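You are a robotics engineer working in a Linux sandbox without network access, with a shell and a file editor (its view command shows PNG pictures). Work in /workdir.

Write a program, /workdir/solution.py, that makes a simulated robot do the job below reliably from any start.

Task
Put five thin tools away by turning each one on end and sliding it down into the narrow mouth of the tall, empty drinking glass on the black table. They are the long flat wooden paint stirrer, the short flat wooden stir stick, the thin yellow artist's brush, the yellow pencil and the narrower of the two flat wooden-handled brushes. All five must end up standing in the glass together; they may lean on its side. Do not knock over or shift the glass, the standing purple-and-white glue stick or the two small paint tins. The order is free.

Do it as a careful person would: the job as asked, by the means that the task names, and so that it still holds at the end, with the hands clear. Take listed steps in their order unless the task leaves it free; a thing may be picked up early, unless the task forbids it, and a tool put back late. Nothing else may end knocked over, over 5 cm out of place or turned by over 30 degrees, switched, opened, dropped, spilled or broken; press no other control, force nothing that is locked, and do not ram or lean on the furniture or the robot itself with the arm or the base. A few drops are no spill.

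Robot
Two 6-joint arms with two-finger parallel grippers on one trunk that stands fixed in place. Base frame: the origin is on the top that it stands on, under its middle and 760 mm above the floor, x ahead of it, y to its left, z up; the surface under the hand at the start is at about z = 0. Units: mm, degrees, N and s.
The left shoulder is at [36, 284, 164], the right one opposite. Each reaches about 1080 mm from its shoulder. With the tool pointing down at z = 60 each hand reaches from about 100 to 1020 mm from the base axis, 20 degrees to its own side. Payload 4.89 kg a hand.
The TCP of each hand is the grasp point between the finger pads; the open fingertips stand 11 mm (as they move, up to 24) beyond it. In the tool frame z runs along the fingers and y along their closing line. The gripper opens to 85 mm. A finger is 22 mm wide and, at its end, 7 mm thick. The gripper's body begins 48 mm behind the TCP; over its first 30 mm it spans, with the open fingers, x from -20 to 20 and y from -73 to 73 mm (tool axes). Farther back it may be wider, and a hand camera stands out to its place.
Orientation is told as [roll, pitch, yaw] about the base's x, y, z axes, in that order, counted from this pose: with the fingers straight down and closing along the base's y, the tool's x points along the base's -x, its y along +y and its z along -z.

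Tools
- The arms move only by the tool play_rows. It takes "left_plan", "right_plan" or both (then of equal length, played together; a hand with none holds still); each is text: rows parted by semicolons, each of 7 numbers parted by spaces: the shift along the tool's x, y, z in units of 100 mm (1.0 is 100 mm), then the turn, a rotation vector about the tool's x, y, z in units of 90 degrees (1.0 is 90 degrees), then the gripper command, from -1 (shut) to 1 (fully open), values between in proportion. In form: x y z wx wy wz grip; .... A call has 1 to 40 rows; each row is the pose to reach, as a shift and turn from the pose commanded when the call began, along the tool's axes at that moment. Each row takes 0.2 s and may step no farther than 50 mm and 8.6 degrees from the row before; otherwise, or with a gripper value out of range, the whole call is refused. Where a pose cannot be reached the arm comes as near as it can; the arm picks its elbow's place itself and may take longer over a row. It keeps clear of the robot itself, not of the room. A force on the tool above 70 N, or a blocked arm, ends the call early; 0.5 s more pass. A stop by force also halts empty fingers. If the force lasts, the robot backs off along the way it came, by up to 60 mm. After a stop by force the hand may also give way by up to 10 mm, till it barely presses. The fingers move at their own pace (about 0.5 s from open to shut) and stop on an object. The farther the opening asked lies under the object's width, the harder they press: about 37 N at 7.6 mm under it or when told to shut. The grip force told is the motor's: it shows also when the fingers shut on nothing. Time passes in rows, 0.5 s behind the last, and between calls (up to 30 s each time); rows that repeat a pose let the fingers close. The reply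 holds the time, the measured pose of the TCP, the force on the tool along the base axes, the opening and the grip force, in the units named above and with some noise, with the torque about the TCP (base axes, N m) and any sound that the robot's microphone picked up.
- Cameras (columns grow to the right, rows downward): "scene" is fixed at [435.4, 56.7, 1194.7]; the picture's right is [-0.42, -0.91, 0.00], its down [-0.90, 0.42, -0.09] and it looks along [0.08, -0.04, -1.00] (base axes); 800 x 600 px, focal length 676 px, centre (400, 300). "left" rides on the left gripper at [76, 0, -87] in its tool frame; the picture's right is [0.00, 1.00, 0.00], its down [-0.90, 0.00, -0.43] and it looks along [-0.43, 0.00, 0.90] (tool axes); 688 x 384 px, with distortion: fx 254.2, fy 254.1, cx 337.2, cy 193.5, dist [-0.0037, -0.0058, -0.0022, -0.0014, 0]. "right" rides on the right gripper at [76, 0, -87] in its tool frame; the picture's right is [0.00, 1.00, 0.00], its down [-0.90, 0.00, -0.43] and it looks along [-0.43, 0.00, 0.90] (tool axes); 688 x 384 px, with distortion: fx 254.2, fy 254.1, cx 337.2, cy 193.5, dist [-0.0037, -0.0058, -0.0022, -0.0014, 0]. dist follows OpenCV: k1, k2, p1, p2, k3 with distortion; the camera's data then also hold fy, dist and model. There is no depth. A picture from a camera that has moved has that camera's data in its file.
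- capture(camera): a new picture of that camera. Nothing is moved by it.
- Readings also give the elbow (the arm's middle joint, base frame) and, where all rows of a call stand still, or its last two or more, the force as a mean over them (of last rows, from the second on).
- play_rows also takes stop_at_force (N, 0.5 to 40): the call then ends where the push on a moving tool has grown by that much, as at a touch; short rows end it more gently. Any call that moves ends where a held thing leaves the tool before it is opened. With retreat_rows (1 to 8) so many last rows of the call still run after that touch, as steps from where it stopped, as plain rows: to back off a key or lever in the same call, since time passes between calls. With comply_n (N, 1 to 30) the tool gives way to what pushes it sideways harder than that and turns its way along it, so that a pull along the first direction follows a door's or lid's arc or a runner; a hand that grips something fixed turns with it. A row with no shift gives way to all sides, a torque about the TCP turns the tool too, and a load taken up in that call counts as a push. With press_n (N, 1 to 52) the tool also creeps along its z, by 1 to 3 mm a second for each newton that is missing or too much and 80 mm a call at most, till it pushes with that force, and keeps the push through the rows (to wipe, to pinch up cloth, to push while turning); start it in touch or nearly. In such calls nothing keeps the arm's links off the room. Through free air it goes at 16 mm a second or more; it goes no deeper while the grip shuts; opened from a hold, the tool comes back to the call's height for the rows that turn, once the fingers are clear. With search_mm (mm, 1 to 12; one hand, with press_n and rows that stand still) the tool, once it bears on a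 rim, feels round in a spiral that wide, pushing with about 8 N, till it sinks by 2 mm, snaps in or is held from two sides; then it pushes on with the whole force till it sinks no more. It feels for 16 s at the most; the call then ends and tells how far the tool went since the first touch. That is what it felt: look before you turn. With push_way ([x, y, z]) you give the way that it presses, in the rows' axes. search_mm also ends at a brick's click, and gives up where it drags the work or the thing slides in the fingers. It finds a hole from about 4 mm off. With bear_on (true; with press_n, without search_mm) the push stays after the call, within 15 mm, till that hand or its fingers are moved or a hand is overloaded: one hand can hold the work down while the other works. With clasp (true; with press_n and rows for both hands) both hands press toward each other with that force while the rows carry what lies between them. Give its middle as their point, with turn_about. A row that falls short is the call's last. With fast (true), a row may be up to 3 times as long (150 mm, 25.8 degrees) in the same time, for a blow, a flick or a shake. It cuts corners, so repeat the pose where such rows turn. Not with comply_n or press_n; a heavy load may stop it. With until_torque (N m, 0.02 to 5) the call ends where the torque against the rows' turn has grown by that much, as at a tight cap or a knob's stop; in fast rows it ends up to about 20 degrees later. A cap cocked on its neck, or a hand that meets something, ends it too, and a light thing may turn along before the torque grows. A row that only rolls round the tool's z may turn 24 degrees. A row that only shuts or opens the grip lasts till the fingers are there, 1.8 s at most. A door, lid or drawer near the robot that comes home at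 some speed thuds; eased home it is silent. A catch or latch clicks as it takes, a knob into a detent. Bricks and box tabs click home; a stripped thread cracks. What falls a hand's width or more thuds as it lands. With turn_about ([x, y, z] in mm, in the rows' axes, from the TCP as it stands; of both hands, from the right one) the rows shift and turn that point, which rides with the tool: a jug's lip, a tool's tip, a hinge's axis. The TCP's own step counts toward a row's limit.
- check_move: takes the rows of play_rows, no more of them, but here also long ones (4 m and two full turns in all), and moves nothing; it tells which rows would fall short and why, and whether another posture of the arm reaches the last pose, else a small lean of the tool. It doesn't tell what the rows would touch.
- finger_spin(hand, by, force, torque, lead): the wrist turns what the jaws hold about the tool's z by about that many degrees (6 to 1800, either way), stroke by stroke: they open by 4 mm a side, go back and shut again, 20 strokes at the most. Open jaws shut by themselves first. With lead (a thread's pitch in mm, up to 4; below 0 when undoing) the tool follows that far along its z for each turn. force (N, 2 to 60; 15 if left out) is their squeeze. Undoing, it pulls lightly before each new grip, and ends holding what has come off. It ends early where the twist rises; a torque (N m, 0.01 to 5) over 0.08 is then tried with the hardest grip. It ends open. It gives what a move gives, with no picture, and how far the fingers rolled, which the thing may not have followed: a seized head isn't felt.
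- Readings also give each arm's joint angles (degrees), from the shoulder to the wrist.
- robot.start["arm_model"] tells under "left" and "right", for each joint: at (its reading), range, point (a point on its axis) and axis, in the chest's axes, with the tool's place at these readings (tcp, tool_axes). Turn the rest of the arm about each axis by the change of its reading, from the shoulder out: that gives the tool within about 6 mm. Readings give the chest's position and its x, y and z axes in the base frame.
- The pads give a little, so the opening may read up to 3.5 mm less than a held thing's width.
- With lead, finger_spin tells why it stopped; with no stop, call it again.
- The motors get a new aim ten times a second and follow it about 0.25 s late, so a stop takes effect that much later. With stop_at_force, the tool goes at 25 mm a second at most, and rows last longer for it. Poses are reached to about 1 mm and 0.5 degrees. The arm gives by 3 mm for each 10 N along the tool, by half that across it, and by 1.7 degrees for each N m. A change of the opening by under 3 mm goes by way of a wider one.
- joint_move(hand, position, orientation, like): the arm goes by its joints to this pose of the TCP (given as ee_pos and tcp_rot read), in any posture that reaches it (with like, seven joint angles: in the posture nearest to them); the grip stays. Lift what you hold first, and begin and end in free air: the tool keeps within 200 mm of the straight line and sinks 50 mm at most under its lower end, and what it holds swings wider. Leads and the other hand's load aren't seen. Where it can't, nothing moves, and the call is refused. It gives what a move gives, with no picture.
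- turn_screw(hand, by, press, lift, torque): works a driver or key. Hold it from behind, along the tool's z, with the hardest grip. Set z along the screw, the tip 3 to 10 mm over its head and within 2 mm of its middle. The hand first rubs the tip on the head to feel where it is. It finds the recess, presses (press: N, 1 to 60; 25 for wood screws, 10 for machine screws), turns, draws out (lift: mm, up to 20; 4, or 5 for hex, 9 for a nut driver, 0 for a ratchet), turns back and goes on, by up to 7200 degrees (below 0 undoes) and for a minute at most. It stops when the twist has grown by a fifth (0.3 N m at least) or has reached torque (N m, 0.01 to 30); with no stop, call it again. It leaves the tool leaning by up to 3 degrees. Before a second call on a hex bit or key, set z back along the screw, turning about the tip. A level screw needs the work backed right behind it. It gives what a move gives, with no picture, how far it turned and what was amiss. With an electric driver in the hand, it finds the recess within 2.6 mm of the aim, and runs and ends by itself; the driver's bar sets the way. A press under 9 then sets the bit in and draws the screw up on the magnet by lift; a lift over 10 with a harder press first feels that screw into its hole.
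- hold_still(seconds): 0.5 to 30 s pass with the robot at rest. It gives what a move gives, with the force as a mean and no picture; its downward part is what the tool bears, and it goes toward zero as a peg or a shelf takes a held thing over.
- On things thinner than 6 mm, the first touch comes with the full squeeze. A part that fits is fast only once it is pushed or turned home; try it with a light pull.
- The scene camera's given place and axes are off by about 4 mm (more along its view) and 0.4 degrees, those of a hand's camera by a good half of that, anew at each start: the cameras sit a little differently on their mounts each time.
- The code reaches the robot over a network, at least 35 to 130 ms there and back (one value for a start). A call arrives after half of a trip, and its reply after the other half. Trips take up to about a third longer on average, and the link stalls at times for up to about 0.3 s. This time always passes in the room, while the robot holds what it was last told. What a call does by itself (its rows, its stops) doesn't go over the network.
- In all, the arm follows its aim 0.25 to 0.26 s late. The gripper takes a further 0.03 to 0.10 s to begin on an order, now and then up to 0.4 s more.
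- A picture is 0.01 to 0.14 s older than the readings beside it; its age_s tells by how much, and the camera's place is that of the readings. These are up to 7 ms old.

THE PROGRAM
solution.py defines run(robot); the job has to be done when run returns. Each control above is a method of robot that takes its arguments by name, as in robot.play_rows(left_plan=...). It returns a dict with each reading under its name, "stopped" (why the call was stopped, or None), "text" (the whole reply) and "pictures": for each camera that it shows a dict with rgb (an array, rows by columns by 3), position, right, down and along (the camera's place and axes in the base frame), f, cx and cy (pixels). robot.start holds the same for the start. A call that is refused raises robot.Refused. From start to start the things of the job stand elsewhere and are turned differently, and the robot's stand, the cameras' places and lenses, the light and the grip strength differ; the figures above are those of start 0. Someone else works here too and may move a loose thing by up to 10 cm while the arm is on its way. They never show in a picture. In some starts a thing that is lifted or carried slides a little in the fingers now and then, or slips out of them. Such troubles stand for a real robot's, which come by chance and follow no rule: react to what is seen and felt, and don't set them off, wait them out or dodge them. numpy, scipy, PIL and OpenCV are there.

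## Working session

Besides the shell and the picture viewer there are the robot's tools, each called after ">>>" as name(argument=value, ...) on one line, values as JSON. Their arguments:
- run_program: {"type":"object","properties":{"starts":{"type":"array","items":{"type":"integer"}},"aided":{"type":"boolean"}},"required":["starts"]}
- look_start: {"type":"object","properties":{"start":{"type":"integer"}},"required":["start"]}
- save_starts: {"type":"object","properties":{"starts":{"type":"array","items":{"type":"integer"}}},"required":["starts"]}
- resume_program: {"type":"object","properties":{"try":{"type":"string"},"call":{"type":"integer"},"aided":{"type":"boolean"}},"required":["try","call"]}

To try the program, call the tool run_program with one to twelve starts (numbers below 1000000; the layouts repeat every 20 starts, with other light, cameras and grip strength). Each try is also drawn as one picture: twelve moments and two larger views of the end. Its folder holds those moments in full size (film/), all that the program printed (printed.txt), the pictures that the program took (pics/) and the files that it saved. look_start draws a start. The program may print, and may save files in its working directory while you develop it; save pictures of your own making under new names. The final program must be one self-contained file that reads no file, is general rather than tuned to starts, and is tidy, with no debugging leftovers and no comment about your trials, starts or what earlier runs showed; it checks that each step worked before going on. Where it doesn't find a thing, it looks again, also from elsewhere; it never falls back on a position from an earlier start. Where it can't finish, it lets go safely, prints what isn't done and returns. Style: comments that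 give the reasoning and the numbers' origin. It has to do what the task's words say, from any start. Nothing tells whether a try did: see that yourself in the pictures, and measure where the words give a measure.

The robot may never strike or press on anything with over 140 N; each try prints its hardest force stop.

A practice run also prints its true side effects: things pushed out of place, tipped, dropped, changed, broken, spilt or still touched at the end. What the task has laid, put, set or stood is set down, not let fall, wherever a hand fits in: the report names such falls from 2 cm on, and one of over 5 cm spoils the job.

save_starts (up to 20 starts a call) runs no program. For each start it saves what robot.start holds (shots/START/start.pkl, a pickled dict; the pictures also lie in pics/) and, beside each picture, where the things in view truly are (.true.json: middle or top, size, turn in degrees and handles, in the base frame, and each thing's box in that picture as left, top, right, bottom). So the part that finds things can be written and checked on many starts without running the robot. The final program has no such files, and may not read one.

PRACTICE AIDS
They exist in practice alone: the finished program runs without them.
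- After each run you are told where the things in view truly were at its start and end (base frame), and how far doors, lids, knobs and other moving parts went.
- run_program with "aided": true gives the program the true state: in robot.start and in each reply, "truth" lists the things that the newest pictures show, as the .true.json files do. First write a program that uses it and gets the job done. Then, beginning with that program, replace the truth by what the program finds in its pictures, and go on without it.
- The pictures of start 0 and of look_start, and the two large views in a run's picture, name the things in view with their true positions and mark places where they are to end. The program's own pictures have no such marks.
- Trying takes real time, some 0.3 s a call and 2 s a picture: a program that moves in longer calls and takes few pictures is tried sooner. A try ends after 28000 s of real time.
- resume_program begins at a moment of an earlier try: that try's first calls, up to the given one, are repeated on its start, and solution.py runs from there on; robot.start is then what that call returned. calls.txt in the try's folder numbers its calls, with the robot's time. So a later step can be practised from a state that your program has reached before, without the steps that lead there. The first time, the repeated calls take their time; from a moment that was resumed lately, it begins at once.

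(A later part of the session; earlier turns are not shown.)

```bash
cd /workdir && cat src/c_find.py; cat dev/foot.py
```

```text
# ---------------------------------------------------------------- finding things

def maximise(score, spread, rng, rounds=12, tries=160):
    """The cross-entropy method, starting at zero. score(steps, progress) rates many steps at once."""
    best, cover = np.zeros(len(spread)), np.diag(np.square(spread, dtype=float))
    for i in range(rounds):
        steps = rng.multivariate_normal(best, cover, tries, method="eigh")
        steps[0] = best
        elite = steps[np.argsort(-score(steps, i / (rounds - 1)))[:tries // 8]]
        cover = 0.3 * cover + 0.7 * (elite - best).T @ (elite - best) / len(elite)
        best = elite.mean(0)
    return best


# Upright round things: the radius and height of the rim that shows them, and the least score that
# counts as finding one (about two thirds of what they give; nothing else gives as much).
ROUND = {"stand": (170, 68, 0.25), "cup": (37, 45, 0.36), "tin": (36, 72, 0.3),
         "glue": (12, 97, 0.33), "glass": (30, 150, 0.2)}


def rim_peaks(views, kind):
    """Places where the edges in all views together lie on a level ring of a round thing's size,
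    best first, as (score, xy)."""
    radius, height, least = ROUND[kind]
    grid = Grid(2)
    edges, weights = 0, 1
    for view in views:
        grey = cv2.GaussianBlur(grid.warp(view, view.grey, height), (0, 0), 0.6)
        slope = (cv2.Sobel(grey, cv2.CV_32F, 0, 1) + 1j * cv2.Sobel(grey, cv2.CV_32F, 1, 0)) / 8
        weight = grid.weight(view, height)
        # Squared, a slope keeps its line but not its sign; 0.012 a cell is the table's own mottling.
        edges = edges + weight * slope ** 2 / (np.abs(slope) ** 2 + 0.012 ** 2)
        weights = weights + weight
    edges = (edges / weights).astype(np.complex64)
    reach = int(radius / grid.cell) + 4
    x, y = np.mgrid[-reach:reach + 1, -reach:reach + 1] * grid.cell
    ring = np.exp(-0.5 * ((np.hypot(x, y) - radius) / 2) ** 2)
    ring = ring / ring.sum() * np.exp(2j * np.arctan2(y, x))
    score = cv2.filter2D(edges.real, -1, ring.real) + cv2.filter2D(edges.imag, -1, ring.imag)
    peaks = np.argwhere((score == ndimage.maximum_filter(score, 25)) & (score > least))
    return sorted(((float(score[x, y]), grid.xy[x, y]) for x, y in peaks), key=lambda p: -p[0])


def find_round_things(views):
    """{kind: [xy, ...]}. Two things cannot share a place, so the plainer kinds are taken first:
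    a cup's rim also makes a ring of the glass's size higher up."""
    found = {kind: [] for kind in ROUND}
    for kind in ROUND:
        for _, xy in rim_peaks(views, kind):
            if all(np.linalg.norm(xy - other) > ROUND[kind][0] + ROUND[k][0] - 6
                   for k in ROUND for other in found[k]):
                found[kind].append(xy)
    return found


def rim_scores(views, centres):
    """For each view and each centre: how plainly the glass's rim shows there. It is a dark ring
    round the mouth, in which the wall mirrors the lighter room."""
    outward = heading(np.arange(0.0, 360, 4)).T
    middles = np.c_[centres, np.full(len(centres), GLASS_HEIGHT - 0.5)][:, None]
    scores = []
    for view in views:
        wall, ring = [view.sample(view.colours(0.6), view.project(middles + radius * outward)[0])
                      for radius in (GLASS_MOUTH, GLASS_MOUTH + 2)]
        darker = wall[..., 0] - ring[..., 0]
        scores.append(np.mean(wall[..., 4] * darker / (np.abs(darker) + 0.03), axis=-1))
    return np.array(scores)


def fit_glass(views, xy, rng):
    """The middle of the glass's mouth near a guess, and its score."""
    xy = xy + maximise(lambda steps, _: rim_scores(views, xy + steps).sum(0), [3, 3], rng, 7, 96)
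    return xy, float(rim_scores(views, xy[None]).mean())


# Colours as (warmth, its tolerance, redness, its tolerance, least grey), read off close pictures.
WOOD, PALE_WOOD = (0.16, 0.08, 0.035, 0.035, 0.5), (0.08, 0.06, 0.03, 0.03, 0.45)
YELLOW, ORANGE = (0.50, 0.25, 0.055, 0.04, 0.35), (0.50, 0.25, 0.13, 0.05, 0.35)
STEEL, BRASS = (-0.04, 0.07, 0.0, 0.03, 0.2), (0.11, 0.09, 0.04, 0.04, 0.35)
BRISTLE, RUBBER = (0.19, 0.09, 0.045, 0.035, 0.35), (0.10, 0.10, 0.13, 0.07, 0.35)
BLEACHED = (0.045, 0.05, 0.01, 0.025, 0.5)


def colour_match(colours, expected):
    """How well pixels of View.colours() fit a colour, 0 to 1. A burnt-out pixel may be any."""
    warmth, warmth_off, redness, redness_off, grey = np.moveaxis(np.asarray(expected, np.float32), -1, 0)
    off = ((colours[..., 1] - warmth) / warmth_off) ** 2 + ((colours[..., 2] - redness) / redness_off) ** 2
    return np.maximum(ramp(colours[..., 0], grey - 0.15, grey) / (1 + off ** 2 / 2), 0.5 * colours[..., 3])


class Tool:
    """A tool's shape. Stations count in mm from its foot, the end that goes into the glass first.
    outline: (station, half width); bands: (last station, colour); solid: the stations that may be
    gripped; thickness: None if round. `upended` is the same tool counted from its other end."""

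    def __init__(self, name, outline, bands, solid, thickness=None, reversible=False, upended=None):
        self.name, self.solid, self.flat = name, solid, thickness is not None
        self.outline, self.bands = np.array(outline, float), bands
        self.length = length = self.outline[-1, 0]
        self.thickness = thickness or 2 * self.outline[:, 1].max()
        self.may_stand = reversible or upended is None
        self.upended = upended or Tool(
            name, [(length - s, w) for s, w in outline[::-1]],
            [(length - s, colour) for s, (_, colour) in zip([0] + [end for end, _ in bands], bands)][::-1],
            (length - solid[1], length - solid[0]), thickness, reversible, self)
        # Where its edges are looked for: at both sides of 26 stations, and across each band's end.
        stations = np.linspace(3, length - 3, 26)
        ends = [(0, bands[0][1], -1)] + [(end, colour, 1) for end, colour in bands] \
            + [(end, after[1], -1) for (end, _), after in zip(bands, bands[1:])]
        edges = [(s, side, 0, self.colour(s), 0.75 / 52) for s in stations for side in (-1, 1)] \
            + [(s, side, way, colour, 0.25 / 3 / len(ends)) for s, colour, way in ends for side in (-0.3, 0, 0.3)]
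        self.stations, self.sides, self.ways, self.colours, self.weights = map(np.array, zip(*edges))

    def half_width(self, station):
        return np.interp(station, *self.outline.T)

    def colour(self, station):
        return next(colour for end, colour in self.bands if station <= end)

    def balls(self, lie):
        """Its body as rows of x, y, z and radius: along the axis and, if flat, along both edges."""
        stations = np.linspace(2, self.length - 2, int(self.length / 3))
        half = self.half_width(stations)
        radius = np.minimum(half, self.thickness / 2)
        return np.vstack([np.c_[lie.at(stations) + side * (half - radius)[:, None] * lie.across, radius]
                          for side in ((-1, -0.4, 0.4, 1) if self.flat else (0,))])


def lolly_outline(length, half):
    end = [(half * (1 - np.cos(a)), half * np.sin(a)) for a in np.radians([15, 40, 65, 90])]
    return [(0, end[0][1])] + end + [(length - s, w) for s, w in end[::-1]] + [(length, end[0][1])]


def chip_brush(name, half, wood):
    return Tool(name, [(0, 3), (2, 4.5), (6, 7.7), (15, 9.2), (35, 10.2), (55, 9.7), (75, 8.2), (90, 7.6),
                       (100, 8.2), (110, 0.65 * half), (120, half - 1), (128, half), (194, half)],
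                [(128, wood), (160, STEEL), (194, BRISTLE)], (10, 160), thickness=6)


# Sizes as measured in close pictures. Brushes stand on their handles, which spares the bristles.
STICK = Tool("stir stick", lolly_outline(150, 9), [(150, WOOD)], (6, 144), thickness=2, reversible=True)
PADDLE = Tool("paint stirrer", lolly_outline(250, 13), [(250, WOOD)], (10, 240), thickness=4, reversible=True)
PENCIL = Tool("pencil", [(0, 3.7), (24, 3.9), (160, 3.9), (172, 0.8)],
              [(10, RUBBER), (23.5, STEEL), (160, YELLOW), (172, WOOD)], (6, 160), reversible=True)
ARTIST_BRUSH = Tool("artist's brush", [(0, 1.4), (40, 3.0), (85, 4), (120, 4), (134, 3.6), (145, 3.3), (180, 4.4)],
                    [(134, ORANGE), (168, BRASS), (180, BRASS)], (50, 168))
NARROW_BRUSH, WIDE_BRUSH = chip_brush("narrow brush", 15.5, PALE_WOOD), chip_brush("wide brush", 24, BLEACHED)

# The glass: 150 mm tall, its floor 14 mm thick, the inner radius 28.5 mm at the mouth and 24 mm
# at the floor.
GLASS_HEIGHT, GLASS_FLOOR, GLASS_MOUTH, GLASS_WELL = 150.0, 14.0, 28.5, 24.0


class Lie:
    """How a tool lies (or many guesses at once): its foot, its axis from the foot up, and the way
    its width runs, which is level unless given."""

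    def __init__(self, foot, axis, across=None):
        self.foot, self.axis = np.asarray(foot, float), unit(axis)
        across = np.cross(UP + [1e-6, 0, 0], self.axis) if across is None else across
        self.across = unit(across - self.axis * np.sum(across * self.axis, -1, keepdims=True))
        self.normal = np.cross(self.axis, self.across)

    def at(self, stations):
        stations = np.asarray(stations, float)
        if self.foot.ndim == 1:
            return self.foot + stations[..., None] * self.axis
        return self.foot[:, None] + stations[..., None] * self.axis[:, None]

    def pick(self, i):
        return Lie(self.foot[i], self.axis[i], self.across[i])

    def off(self, other, length):
        """How far its ends are from those of another lie, at the most."""
        return np.linalg.norm(self.at([0, length]) - other.at([0, length]), axis=-1).max(-1)

    def upended(self, length):
        return Lie(self.at(length), -self.axis, -self.across)

    def stepped(self, steps, length):
        """Moved by steps of (along; foot across, foot normal; head across, head normal; roll in
        degrees)."""
        along, foot_a, foot_n, head_a, head_n, roll = np.moveaxis(steps[..., None], -2, 0)
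        foot = self.foot + along * self.axis + foot_a * self.across + foot_n * self.normal
        axis = length * self.axis + (head_a - foot_a) * self.across + (head_n - foot_n) * self.normal
        return Lie(foot, axis, np.cos(np.radians(roll)) * self.across + np.sin(np.radians(roll)) * self.normal)

    def out_of(self, pose):
        """From the tool frame of a hand at this pose to the base frame."""
        return Lie(pose[0] + pose[1] @ self.foot, pose[1] @ self.axis, pose[1] @ self.across)

    def into(self, pose):
        return self.out_of((-pose[1].T @ pose[0], pose[1].T))


def edge_scores(view, tool, lies, blur):
    """For many lies: how plainly the tool's edges show, with its colour on their inner side, and
    the share of them that is in sight."""
    points, half = lies.at(tool.stations), tool.half_width(tool.stations)
    sideways = unit(np.cross(lies.axis, lies.foot - view.eye))[:, None]
    if tool.flat:
        # Seen face on, its outline is that of the nearer face; seen edge on, that of the nearer edge.
        facing, edge_on = [np.sum(sideways * way[:, None], -1, keepdims=True) for way in (lies.across, lies.normal)]
        for way, size, share in ((lies.normal, tool.thickness / 2, facing), (lies.across, half[:, None], edge_on)):
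            toward = np.sign(np.sum((view.eye - lies.foot) * way, -1, keepdims=True)) * way
            points = points + toward[:, None] * size * share ** 16
        half = half * np.abs(facing[..., 0]) + tool.thickness / 2 * np.abs(edge_on[..., 0])
    pixels, depth = view.project(points)
    to_side = view.project(points + sideways * half[..., None])[0] - pixels
    lengthways = unit(view.project(points + lies.axis[:, None])[0] - pixels)
    gap, width = 0.4 + blur, np.linalg.norm(to_side, axis=-1, keepdims=True)
    side, way = tool.sides[:, None], tool.ways[:, None]
    edge = pixels + side * to_side
    outward = np.where(way == 0, side * unit(to_side), way * lengthways)
    image = view.colours(blur)
    inner = view.sample(image, edge - outward * np.where(way == 0, np.minimum(gap, width), gap))
    outer = view.sample(image, edge + outward * gap)
    # The colour is judged deeper inside, where the background does not bleed in.
    core = view.sample(image, edge - outward * np.where(way == 0, np.minimum(2.5 * gap, width), 2.5 * gap))
    contrast = np.linalg.norm((inner - outer)[..., :3] * [0.7, 1, 1], axis=-1)
    seen = inner[..., 4] * outer[..., 4] * (depth > 30)
    plain = colour_match(core, tool.colours) * contrast / (contrast + 0.08)
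    return (plain * seen) @ tool.weights, seen @ tool.weights


def lie_scores(views, tool, lies, blur=0.6):
    """The mean score over the views; what no view shows earns little."""
    total, seen = np.sum([edge_scores(view, tool, lies, blur) for view in views], axis=0)
    return total / np.maximum(seen, 0.6 * len(views))


def lie_score(views, tool, lie):
    return float(lie_scores(views, tool, lie.stepped(np.zeros((1, 6)), tool.length))[0]) if views else 0.0


def fit_lie(views, tool, lie, spread, rng, rounds=12, cost=lambda lies: 0):
    """The lie near this one that fits the views best, and its score."""
    def score(steps, progress):
        lies = lie.stepped(steps, tool.length)
        return lie_scores(views, tool, lies, 2.0 if progress < 0.2 else 1.2 if progress < 0.5 else 0.6) - cost(lies)

    best = lie.stepped(maximise(score, spread, rng, rounds), tool.length)
    return best, lie_score(views, tool, best)


def distinct(tool, lies, scores, count, apart):
    """The best-scoring lies whose ends differ by `apart` mm at least."""
    scores, chosen = scores.copy(), []
    while len(chosen) < count and len(scores) and scores.max() > 0.05:
        chosen.append(lies.pick(np.argmax(scores)))
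        scores[lies.off(chosen[-1], tool.length) < apart] = 0
    return chosen


def find_near(views, tool, lie, rng):
    """A lying tool's lie and its score. Its sides alone would also fit if it had been pushed along
    its own length, so all of that line is tried."""
    pushed = lie.stepped(np.outer(np.arange(-100, 101, 2), [1, 0, 0, 0, 0, 0]), tool.length)
    guesses = [lie] + distinct(tool, pushed, lie_scores(views, tool, pushed, 2.0), 1, 0)
    return max((fit_lie(views, tool, guess, [3, 2, 3, 2, 3, 4 * tool.flat], rng) for guess in guesses),
               key=lambda fit: fit[1])


def find_in_fingers(views, tool, in_hand, pose, rng):
    """A held tool's lie and its score. It may have slid between the pads or swung about them, but
    it stays midway between the fingers."""
    def aside(lies):
        return 0.01 * np.abs((lies.at([0, tool.length]) - pose[0]) @ pose[1][:, 1]).sum(1)

    def refined(guess):
        return fit_lie(views, tool, guess, [3, 1, 4, 0.7, 1.5, 0], rng, cost=aside)

    lie, score = refined(in_hand.out_of(pose))
    if score > 0.45:
        return lie, score
    pads = np.array([0, 0, 15.0])
    station = (pads - in_hand.foot) @ in_hand.axis
    swing, slide, lift = np.array(list(product(np.radians(np.arange(-100, 101, 1.5)), range(-32, 33, 4),
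                                               range(-8, 9, 4)))).T[..., None]
    axes = np.cos(swing) * in_hand.axis + np.sin(swing) * in_hand.normal
    feet = in_hand.at(station) + lift * np.cross(axes, in_hand.across) + (slide - station) * axes
    guesses = Lie(pose[0] + feet @ pose[1].T, axes @ pose[1].T, pose[1] @ in_hand.across)
    fits = [refined(guess) for guess in distinct(tool, guesses, lie_scores(views, tool, guesses, 2.0), 5, 10)]
    # It is believed to have moved only if that fits clearly better.
    other, other_score = max(fits, key=lambda fit: fit[1], default=(lie, 0))
    return (other, other_score) if other_score > score + 0.05 else (lie, score)


def find_in_glass(views, tool, lie, glass, rng):
    """The best lie of a tool with its foot on the glass's floor, and its score. It is looked for
    near the given lie, and then leaning on every side of the rim."""
    def outside(lies):
        at_rim = lies.foot + lies.axis * (GLASS_HEIGHT - lies.foot[:, 2:]) / lies.axis[:, 2:]
        return 0.02 * (np.maximum(np.linalg.norm(lies.foot[:, :2] - glass, axis=1) - GLASS_WELL, 0)
                       + np.maximum(np.linalg.norm(at_rim[:, :2] - glass, axis=1) - GLASS_MOUTH, 0)
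                       + np.maximum(np.abs(lies.foot[:, 2] - GLASS_FLOOR) - 2, 0))

    def refined(guess):
        return fit_lie(views, tool, guess, [1, 3, 3, 5, 5, 12 * tool.flat], rng, cost=outside)

    fits = [refined(lie)]
    if fits[0][1] < 0.45:
        count = 12000
        feet = np.r_[glass, GLASS_FLOOR] + heading(rng.uniform(0, 360, count)).T * rng.uniform(0, 22, (count, 1))
        leaning = rng.uniform(0, 360, count)
        at_rim = np.r_[glass, GLASS_HEIGHT] + heading(leaning).T * rng.uniform(12, 27, (count, 1))
        guesses = Lie(feet, at_rim - feet, heading(leaning + rng.normal(90, 30, count)).T)
        fits += [refined(guess) for guess in distinct(tool, guesses, lie_scores(views, tool, guesses, 1.2), 4, 10)]
    return max(fits, key=lambda fit: fit[1] + 0.04 * (fit is fits[0]))


def best_views(views, tool, lie, count=5):
    """The views that show most of a lie in most pixels."""
    def worth(view):
        pixels, depth = view.project(lie.at(np.linspace(0, tool.length, 9)))
        return np.mean(view.sample(view.seen, pixels)) ** 2 / np.linalg.norm(lie.at(tool.length / 2) - view.eye)

    return [view for view in sorted(views, key=worth, reverse=True)[:count] if worth(view) > 0.3 / 900]


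class Votes:
    """Where in the room the views agree on a narrow streak of a tool's colour."""

    LEVELS = np.arange(2, 166, 5)

    def __init__(self, views):
        self.grid = Grid(3)
        streaks = []
        for view in views:
            colours = view.colours(0.6)
            warm = colours[..., 1] * ramp(colours[..., 0], 0.3, 0.45)
            # Warmer than the surroundings, and no wider than 31 px: 30 mm seen from 250 mm.
            narrow = cv2.morphologyEx(warm, cv2.MORPH_TOPHAT, np.ones((31, 31), np.uint8))
            streaks.append(np.dstack([ramp(narrow, 0.03, 0.08) * ramp(warm, 0.4, 0.3),
                                      colour_match(colours, YELLOW) * ramp(narrow, 0.1, 0.25),
                                      colour_match(colours, ORANGE) * ramp(narrow, 0.1, 0.25)]).astype(np.float32))
        layers = []
        for z in self.LEVELS:
            weights = [self.grid.weight(view, z)[..., None] for view in views]
            layers.append(sum(w * self.grid.warp(view, s, z) for view, s, w in zip(views, streaks, weights))
                          / (sum(weights) + 0.7))
        self.votes = np.stack(layers, axis=2)
        self.low, self.cell = np.r_[self.grid.low, self.LEVELS[0]], np.array([3, 3, 5])

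    def guesses(self, tool, rng, count=14):
        """Lies along lines through two well-voted cells, the best of them and all different."""
        colours = [colour for _, colour in tool.bands]
        votes = self.votes[..., 1 if YELLOW in colours else 2 if ORANGE in colours else 0]
        # Of each column of cells only the best height counts.
        tops = votes.max(2)
        cells = np.argwhere(tops > 0.3 * tops.max())
        points = self.low + self.cell * np.c_[cells, votes.argmax(2)[tuple(cells.T)]]
        if len(points) < 2:
            return []
        odds = tops[tuple(cells.T)].astype(float) ** 2
        a, b = points[rng.choice(len(points), (2, 600000), p=odds / odds.sum())]
        apart = np.linalg.norm(a - b, axis=1) / tool.length
        a, b = [p[(apart > 0.25) & (apart < 0.9)][:100000] for p in (a, b)]
        lies = Lie(a - unit(b - a) * rng.uniform(0, 0.4 * tool.length, (len(a), 1)), b - a)

        def mean_votes(points):
            index = np.clip(np.round((points - self.low) / self.cell).astype(int), 0, np.array(votes.shape) - 1)
            return votes[tuple(np.moveaxis(index, -1, 0))].mean(1)

        stations = [s for s in np.linspace(4, tool.length - 4, 16)
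                    if tool.colour(s) in (WOOD, PALE_WOOD, YELLOW, ORANGE, BRISTLE)]
        blank = [s for s in np.linspace(4, tool.length - 4, 16) if tool.colour(s) == STEEL]
        score = mean_votes(lies.at(stations)) - 0.3 * mean_votes(lies.at([-10, tool.length + 10] + blank))
        return distinct(tool, lies, score, count, 22)


def search_tool(views, votes, tool, rng):
    """The lies of a tool that the views allow, best first, as (score, lie)."""
    found = []
    for lie in votes.guesses(tool, rng):
        near = best_views(views, tool, lie)
        if len(near) >= 2:
            lie, score = fit_lie(near, tool, lie, [7, 3, 4, 3, 4, 0], rng, rounds=7)
            found.append((score, lie, near))
    found = [fit_lie(near, tool, lie, [3, 1.5, 2, 1.5, 2, 0], rng, rounds=8) + (near,)
             for _, lie, near in sorted(found, key=lambda f: -f[0])[:4]]
    return sorted(((score, lie) for lie, score, near in found if not is_wide_brush(near, tool, lie, score, rng)),
                  key=lambda f: -f[0])


def is_wide_brush(views, tool, lie, score, rng):
    """The two flat brushes differ in little but the width of the head."""
    return tool is NARROW_BRUSH and fit_lie(views, WIDE_BRUSH, lie, [2, 1, 1, 2, 1, 10], rng, rounds=9)[1] > score


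def wide_brush_beside(views, narrow, rng):
    """The wide brush's lie, or None. It matters only where it leaves the fingers little room, so it
    is looked for at both sides of the narrow one, with gaps of 10 to 30 mm."""
    guesses = [narrow.stepped(np.array([0, side * (20 + gap), 0, side * (40 + gap), 0, 0]), WIDE_BRUSH.length)
               for side in (-1, 1) for gap in (10, 30)]
    near = best_views(views, NARROW_BRUSH, narrow)
    lie, score = max((fit_lie(near, WIDE_BRUSH, guess, [6, 5, 3, 5, 5, 12], rng, rounds=14) for guess in guesses),
                     key=lambda fit: fit[1] * (ball_gap(WIDE_BRUSH.balls(fit[0]), NARROW_BRUSH.balls(narrow)) > -3))
    LOG('wide', round(score, 2), DESC(WIDE_BRUSH, lie), lie.across)  #D
    return lie if score > 0.25 else None


def rested(tool, lie):
    """Its shaded underside makes a tool seem up to 6 mm too high: that near the table, it lies on it."""
    ends = lie.at([0, tool.length])
    if ends[:, 2].max() > tool.thickness / 2 + 7:
        return lie
    ends[:, 2] = tool.thickness / 2
    return Lie(ends[0], ends[1] - ends[0])


def clutter_map(views):
    """A grid, and for each cell how far from plain table or cloth it looks (0 to 1): edges and
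    colour count, and so does being unseen."""
    grid = Grid(3)
    clutter, weights = 0.3, 0.3
    for view in views:
        colours = view.colours(1.2)
        slope = np.hypot(*[cv2.Sobel(colours[..., 0], cv2.CV_32F, x, 1 - x) for x in (0, 1)]) / 8
        marked = np.maximum(ramp(slope, 0.008, 0.02), ramp(np.hypot(colours[..., 1], colours[..., 2]), 0.06, 0.12))
        weight = grid.weight(view, 0)
        clutter, weights = clutter + weight * grid.warp(view, marked.astype(np.float32), 0), weights + weight
    return grid, ndimage.gaussian_filter(clutter / weights, 3)




# ======== development wrapper
import pickle, time, sys, traceback
np.set_printoptions(suppress=True, precision=2, linewidth=250)
_S = {'t': 0, 'truth': {}, 'n': 0, 'f': None, 'state': None, 'job': None}
_TN = {'stir stick': 'wooden stir stick', 'paint stirrer': 'wooden paint paddle', 'pencil': 'pencil', "artist's brush": 'yellow artist brush', 'narrow brush': 'narrow chip brush'}
def LOG(*a):
    if _S['f'] is None: _S['f'] = open('log.txt', 'w')
    print('%6.1f' % _S['t'], *a, file=_S['f'], flush=True)
def DESC(tool, lie):
    t = _S['truth'].get(_TN.get(tool.name))
    s = f'mid {lie.at(tool.length/2).round(1)} yaw {bearing(lie.axis):.1f} tilt {np.degrees(np.arcsin(lie.axis[2])):.1f}'
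    return s + (f"  || true {t['centre']} {t['yaw']} {t['tilt']}" if t else '')
class _Robot:
    def __init__(s, r):
        s.r = r; s.Refused = r.Refused; s.start = r.start; _S['state'] = r.start; s.note(r.start)
    def note(s, rep):
        for t in rep.get('truth', []) or []:
            if 'size' not in t or 'cap' in t['name']: continue
            if 'tin' in t['name']: t = dict(t, name='tin' + str(int(t['centre'][0] > 650)))
            o = _S['truth'].get(t['name'])
            if o is None or np.abs(np.array(o['centre']) - t['centre']).max() > 1.5:
                LOG('      TRUE', t['name'], t['centre'], t['yaw'], t['tilt'], t['foot_top_z'])
                _S['truth'][t['name']] = t
    def play_rows(s, **k):
        try: rep = s.r.play_rows(**k)
        except s.Refused as e:
            LOG('REFUSED', e); raise
        _S['t'] = rep['t']; _S['state'] = rep
        h = 'left' if 'left_plan' in k else 'right'
        fr = sys._getframe(1); names = []
        while fr and fr.f_code.co_name not in ('do', 'run', '_run'): names.append(fr.f_code.co_name); fr = fr.f_back
        _S['n'] += 1
        snd = [l for l in rep['text'].split('\n') if 'sound' in l or 'heard' in l]
        LOG('   .', _S['n'], h[0], '<'.join(n for n in names if n not in ('play', 'follow', 'put_away')), k[h + '_plan'].count(';') + 1, rep[h + '_ee_pos'], rep[h + '_tcp_rot'], rep[h + '_opening'], rep[h + '_ft_force'], (rep['stopped'] or '')[:110], *snd)
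        s.note(rep); return rep
    def capture(s, camera):
        rep = s.r.capture(camera=camera); _S['n'] += 1
        fr = sys._getframe(2)
        while fr.f_code.co_name in ('look_at', '<listcomp>', 'watch'): fr = fr.f_back
        j = _S['job']
        pk = lambda d: {n: (t in SLOTS or t is WIDE_BRUSH, l.foot, l.axis, l.across) for n, (t, l) in d.items()}
        know = dict(glass=j.room.glass, inside=pk(j.room.inside), lying=pk(j.room.lying), held=pk({j.hand.held[0].name: j.hand.held}) if j.hand.held else {}, mounts=[j.hand.mount.error, j.watcher.mount.error])
        st = {k: v for k, v in _S['state'].items() if k not in ('pictures', 'truth')}
        pickle.dump(dict(rep, state=st, know=know), open(f"{_S['n']:03d}_{fr.f_code.co_name}.pkl", 'wb'))
        s.note(rep); return rep
_init = Job.__init__
def _new_init(self, robot):
    _init(self, robot); _S['job'] = self
Job.__init__ = _new_init
_run = run
def run(robot):
    t0 = time.time()
    try: _run(_Robot(robot))
    except Exception:
        LOG(traceback.format_exc()); print(traceback.format_exc()[-600:])
    LOG('real', time.time() - t0, 'cpu', time.process_time())
```

```bash
cd /workdir && for r in 007_start15 007_start13 007_start5; do echo == $r; grep -n "SETBACK" runs/$r/log.txt | head -20; done; echo; grep -B6 -A6 "stopped on its way" runs/007_start15/log.txt | cut -c1-330; echo ======; grep -B8 -A14 -m1 "stopped on its way" runs/007_start13/log.txt | cut -c1-330
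```

```text
== 007_start15
74: 174.7 SETBACK the left arm was stopped on its way
106: 243.3 SETBACK the fingers did not close on it
129: 274.3 SETBACK the fingers did not close on it
288: 506.0 SETBACK the left arm was stopped on its way
400: 680.3 SETBACK the left arm was stopped on its way
473: 839.4 SETBACK the fingers find no room to take it
479: 850.1 SETBACK the fingers find no room to take it
502: 881.9 SETBACK there is no free place to lay it down
505: 913.5 SETBACK there is no free place to lay it down
508: 944.8 SETBACK there is no free place to lay it down
511: 976.2 SETBACK there is no free place to lay it down
514:1007.6 SETBACK there is no free place to lay it down
515:1007.6 SETBACK there is no free place to lay it down
516:1007.6 SETBACK there is no free place to lay it down
517:1007.6 SETBACK there is no free place to lay it down
518:1007.6 SETBACK there is no free place to lay it down
519:1007.6 SETBACK there is no free place to lay it down
520:1007.6 SETBACK there is no free place to lay it down
521:1007.6 SETBACK there is no free place to lay it down
522:1007.6 SETBACK there is no free place to lay it down
== 007_start13
83: 232.4 SETBACK the right arm was stopped on its way
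85: 236.6 SETBACK there is no free place to lay it down
86: 236.6 SETBACK there is no free place to lay it down
87: 236.6 SETBACK there is no free place to lay it down
88: 236.6 SETBACK there is no free place to lay it down
89: 236.6 SETBACK there is no free place to lay it down
90: 236.6 SETBACK there is no free place to lay it down
91: 236.6 SETBACK there is no free place to lay it down
92: 236.6 SETBACK there is no free place to lay it down
93: 236.6 SETBACK there is no free place to lay it down
94: 236.6 SETBACK there is no free place to lay it down
95: 236.6 SETBACK there is no free place to lay it down
96: 236.6 SETBACK there is no free place to lay it down
97: 236.6 SETBACK there is no free place to lay it down
98: 236.6 SETBACK there is no free place to lay it down
99: 236.6 SETBACK there is no free place to lay it down
100: 236.6 SETBACK there is no free place to lay it down
101: 236.6 SETBACK there is no free place to lay it down
102: 236.6 SETBACK there is no free place to lay it down
103: 236.6 SETBACK there is no free place to lay it down
== 007_start5
246: 485.1 SETBACK the fingers did not close on it

 165.6       TRUE wooden stir stick [832.0, 0.0, 121.0] -90.0 2 [118.0, 124.0]
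 165.6 lifted 0.64 (0.69, 'mid [831.9  -0.1 122.8] yaw 89.8 tilt 1.0  || true [832.0, 0.0, 121.0] -90.0 2')
 165.6 way in 0.0 ab [[13.   -0.  ]
 [21.98 -0.  ]] drop 4.4 az -30
 174.7    . 49 l swing<travel<stand_in_glass 35 [597.9, 45.8, 332.2] [0.0, -57.9, -30.2] 0.1 [0.2, 0.2, -0.1] stopped in row 35 (left hand): the held thing left the tool; the commanded pose is now the measured one heard: thud
 174.7       TRUE wooden stir stick [653.0, -43.0, 60.0] -116.0 49 [2.0, 118.0]
 174.7 SETBACK the left arm was stopped on its way
 177.6    . 50 l swing<travel<look_at<look_into_glass<recover 9 [533.4, 83.6, 247.4] [0.1, -22.0, -29.8] 85.2 [0.4, 0.3, -0.1] 
 177.6       TRUE wooden stir stick [637.0, 11.0, 1.0] -145.0 0 [0.0, 2.0]
 183.3    . 52 r swing<travel<look_at<watch<look_into_glass<recover 23 [510.6, -71.6, 331.5] [0.0, -28.0, 59.7] 85.2 [-0.4, -0.5, -0.4] 
 186.9    . 54 l swing<travel<look_at<look_into_glass<recover 12 [638.1, 120.9, 231.5] [-35.2, 3.9, -33.2] 85.2 [-0.6, 0.7, 0.4] 
 186.9 glass after [581.07  55.6 ] 0.4524981677532196
 186.9 newcomer stir stick 0.1 False mid [599.   48.4  87.9] yaw 53.2 tilt 74.9  || true [637.0, 11.0, 1.0] -145.0 0
--
 500.6       TRUE pencil [785.0, 230.0, 54.0] -173.0 0 [50.0, 58.0]
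 500.6 lifted 0.65 (0.7, 'mid [784.9 229.4  58.4] yaw 6.9 tilt -0.8  || true [785.0, 230.0, 54.0] -173.0 0')
 500.6 way in 0.0 ab [[-4.   14.  ]
 [ 0.99 20.99]] drop 0.0 az -30
 506.0    . 203 l swing<travel<stand_in_glass 27 [764.7, 116.0, 306.9] [-14.4, -46.1, -7.2] 0.0 [0.0, -0.4, 0.3] stopped in row 18 (left hand): the held thing left the tool; the commanded pose is now the measured one heard: thud
 506.0       TRUE pencil [841.0, 136.0, 4.0] 177.0 0 [0.0, 8.0]
 506.0 SETBACK the left arm was stopped on its way
 506.0 ===== pencil
 508.9    . 204 l swing<travel<look_at<search<examine<take 10 [695.7, 117.1, 234.1] [0.3, -11.7, 0.1] 85.2 [0.1, -0.3, -0.3] 
 511.6    . 206 l swing<travel<look_at<search<examine<take 8 [769.4, 65.6, 241.0] [12.1, 7.1, 1.6] 85.2 [-0.5, -0.3, -0.3] 
 514.7    . 208 l swing<travel<look_at<search<examine<take 10 [800.3, 212.9, 223.7] [-25.5, 14.0, -6.3] 85.2 [0.9, -0.1, -0.1] 
 520.2    . 210 l swing<travel<look_at<search<examine<take 20 [762.3, 118.4, 245.3] [0.0, 4.9, -80.3] 85.2 [-0.1, 0.5, -0.7] 
 520.2 spot pencil 0.62 False mid [840.7 135.9   6.1] yaw 176.9 tilt -2.1  || true [841.0, 136.0, 4.0] 177.0 0
--
 673.8       TRUE wooden paint paddle [499.0, 181.0, 125.0] -90.0 0 [122.0, 127.0]
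 673.8 lifted 0.48 (0.52, 'mid [500.5 180.9 126.8] yaw 90.1 tilt -2.0  || true [499.0, 181.0, 125.0] -90.0 0')
 673.8 way in 0.0 ab [[-12.   0.]
 [-17.   0.]] drop 0.0 az -30
 680.3    . 284 l swing<travel<stand_in_glass 33 [565.8, 131.6, 387.2] [-25.1, -44.6, 4.1] 0.1 [0.5, 0.6, 1.2] stopped in row 24 (left hand): the held thing left the tool; the commanded pose is now the measured one heard: thud
 680.3       TRUE wooden paint paddle [573.0, 164.0, 3.0] -149.0 180 [0.0, 5.0]
 680.3 SETBACK the left arm was stopped on its way
 683.9    . 285 l swing<travel<look_at<look_into_glass<recover 10 [535.4, 83.1, 246.8] [0.2, -22.0, -29.8] 85.1 [-0.3, 0.4, 0.0] 
 689.7    . 287 r swing<travel<look_at<watch<look_into_glass<recover 23 [511.8, -70.1, 333.0] [0.2, -27.9, 60.0] 85.2 [-0.6, 0.1, 0.8] 
 693.3    . 289 l swing<travel<look_at<look_into_glass<recover 12 [634.4, 122.0, 231.9] [-35.1, 4.1, -33.0] 85.1 [0.5, 0.1, -0.2] 
 693.3 glass after [580.44  55.98] 0.5222352743148804
 693.3 newcomer paint stirrer 0.23 False mid [577.8  57.2 138.5] yaw 155.2 tilt 86.6  || true [573.0, 164.0, 3.0] -149.0 180
 693.3 standing narrow brush 0.32 0.31 False mid [594.3  47.9 112.4] yaw -26.7 tilt 84.7  || true [594.0, 48.0, 111.0] -30.0 84
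======
 219.7       TRUE wooden stir stick [830.0, 49.0, 123.0] -89.0 1 [121.0, 125.0]
 219.7 lifted 0.59 (0.67, 'mid [829.8  49.5 124.5] yaw 90.4 tilt -3.0  || true [830.0, 49.0, 123.0] -89.0 1')
 219.7 way in 0.0 ab [[13.   -0.  ]
 [21.98 -0.  ]] drop 4.0 az -30
 228.1    . 57 l swing<travel<stand_in_glass 35 [627.8, 69.2, 330.9] [-0.5, -58.5, -29.6] 17.6 [0.4, -1.0, 0.6] 
 228.1       TRUE wooden stir stick [638.0, 62.0, 248.0] 161.0 86 [173.0, 323.0]
 232.4    . 58 r swing<travel<look_at<watch<measure_hold<stand_in_glass 24 [546.1, -219.8, 359.9] [0.3, -19.7, 42.5] 85.3 [0.1, -0.6, -0.2] stopped in row 17 (left hand): the held thing left the tool; the commanded pose is now the measured one heard: thud
 232.4       TRUE wooden stir stick [765.0, -35.0, 1.0] -35.0 0 [0.0, 2.0]
 232.4 SETBACK the right arm was stopped on its way
 236.6    . 59 r swing<travel<park<lay_down<recover 16 [329.4, -469.2, 400.8] [-0.3, -0.1, 0.0] 85.3 [0.0, -0.2, -1.0] 
 236.6 SETBACK there is no free place to lay it down
 236.6 SETBACK there is no free place to lay it down
 236.6 SETBACK there is no free place to lay it down
 236.6 SETBACK there is no free place to lay it down
 236.6 SETBACK there is no free place to lay it down
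 236.6 SETBACK there is no free place to lay it down
 236.6 SETBACK there is no free place to lay it down
 236.6 SETBACK there is no free place to lay it down
 236.6 SETBACK there is no free place to lay it down
 236.6 SETBACK there is no free place to lay it down
 236.6 SETBACK there is no free place to lay it down
 236.6 SETBACK there is no free place to lay it down
 236.6 SETBACK there is no free place to lay it down
```

```bash
cd /workdir && ls runs/007_start15 | head -100; sed -n 1,5p runs/007_start15/calls.txt | cut -c1-300; cat runs/007_start15/printed.txt | head -30
```

```text
003_survey.pkl
005_survey.pkl
007_survey.pkl
009_survey.pkl
011_survey.pkl
014_survey.pkl
016_survey.pkl
018_survey.pkl
020_survey.pkl
022_survey.pkl
024_survey.pkl
026_survey.pkl
028_survey.pkl
030_find_glass.pkl
032_find_glass.pkl
034_find_glass.pkl
036_examine.pkl
038_examine.pkl
041_take.pkl
048_take.pkl
051_look_into_glass.pkl
053_look_into_glass.pkl
055_look_into_glass.pkl
058_search.pkl
060_search.pkl
062_search.pkl
064_search.pkl
066_examine.pkl
068_examine.pkl
071_take.pkl
082_examine.pkl
084_examine.pkl
087_take.pkl
100_examine.pkl
102_examine.pkl
105_take.pkl
114_take.pkl
122_examine.pkl
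124_examine.pkl
127_take.pkl
135_take.pkl
138_measure_hold.pkl
139_measure_hold.pkl
148_look_into_glass.pkl
150_look_into_glass.pkl
152_look_into_glass.pkl
155_examine.pkl
157_examine.pkl
160_take.pkl
169_take.pkl
172_measure_hold.pkl
173_measure_hold.pkl
180_look_into_glass.pkl
182_look_into_glass.pkl
184_look_into_glass.pkl
187_examine.pkl
189_examine.pkl
192_take.pkl
202_take.pkl
205_search.pkl
207_search.pkl
209_search.pkl
211_search.pkl
213_examine.pkl
215_examine.pkl
218_take.pkl
228_take.pkl
236_examine.pkl
238_examine.pkl
241_take.pkl
248_take.pkl
251_measure_hold.pkl
252_measure_hold.pkl
262_look_into_glass.pkl
264_look_into_glass.pkl
266_look_into_glass.pkl
269_examine.pkl
271_examine.pkl
274_take.pkl
283_take.pkl
286_look_into_glass.pkl
288_look_into_glass.pkl
290_look_into_glass.pkl
293_search.pkl
295_search.pkl
297_search.pkl
299_search.pkl
301_examine.pkl
303_examine.pkl
306_take.pkl
312_take.pkl
315_measure_hold.pkl
316_measure_hold.pkl
324_look_into_glass.pkl
326_look_into_glass.pkl
328_look_into_glass.pkl
331_examine.pkl
333_examine.pkl
335_search.pkl
337_search.pkl
1 3.4 s play_rows
2 6.0 s play_rows
3 6.0 s capture
4 10.8 s play_rows
5 10.9 s capture
stir stick: the left arm was stopped on its way
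stir stick: the fingers did not close on it
stir stick: the fingers did not close on it
pencil: the left arm was stopped on its way
paint stirrer: the left arm was stopped on its way
stir stick: the fingers find no room to take it
stir stick: the fingers find no room to take it
stir stick: there is no free place to lay it down
narrow brush: there is no free place to lay it down
narrow brush: there is no free place to lay it down
narrow brush: there is no free place to lay it down
artist's brush: there is no free place to lay it down
artist's brush: there is no free place to lay it down
artist's brush: there is no free place to lay it down
pencil: there is no free place to lay it down
pencil: there is no free place to lay it down
pencil: there is no free place to lay it down
paint stirrer: there is no free place to lay it down
paint stirrer: there is no free place to lay it down
paint stirrer: there is no free place to lay it down
stopped: there is no free place to lay it down
not in the glass: stir stick
```

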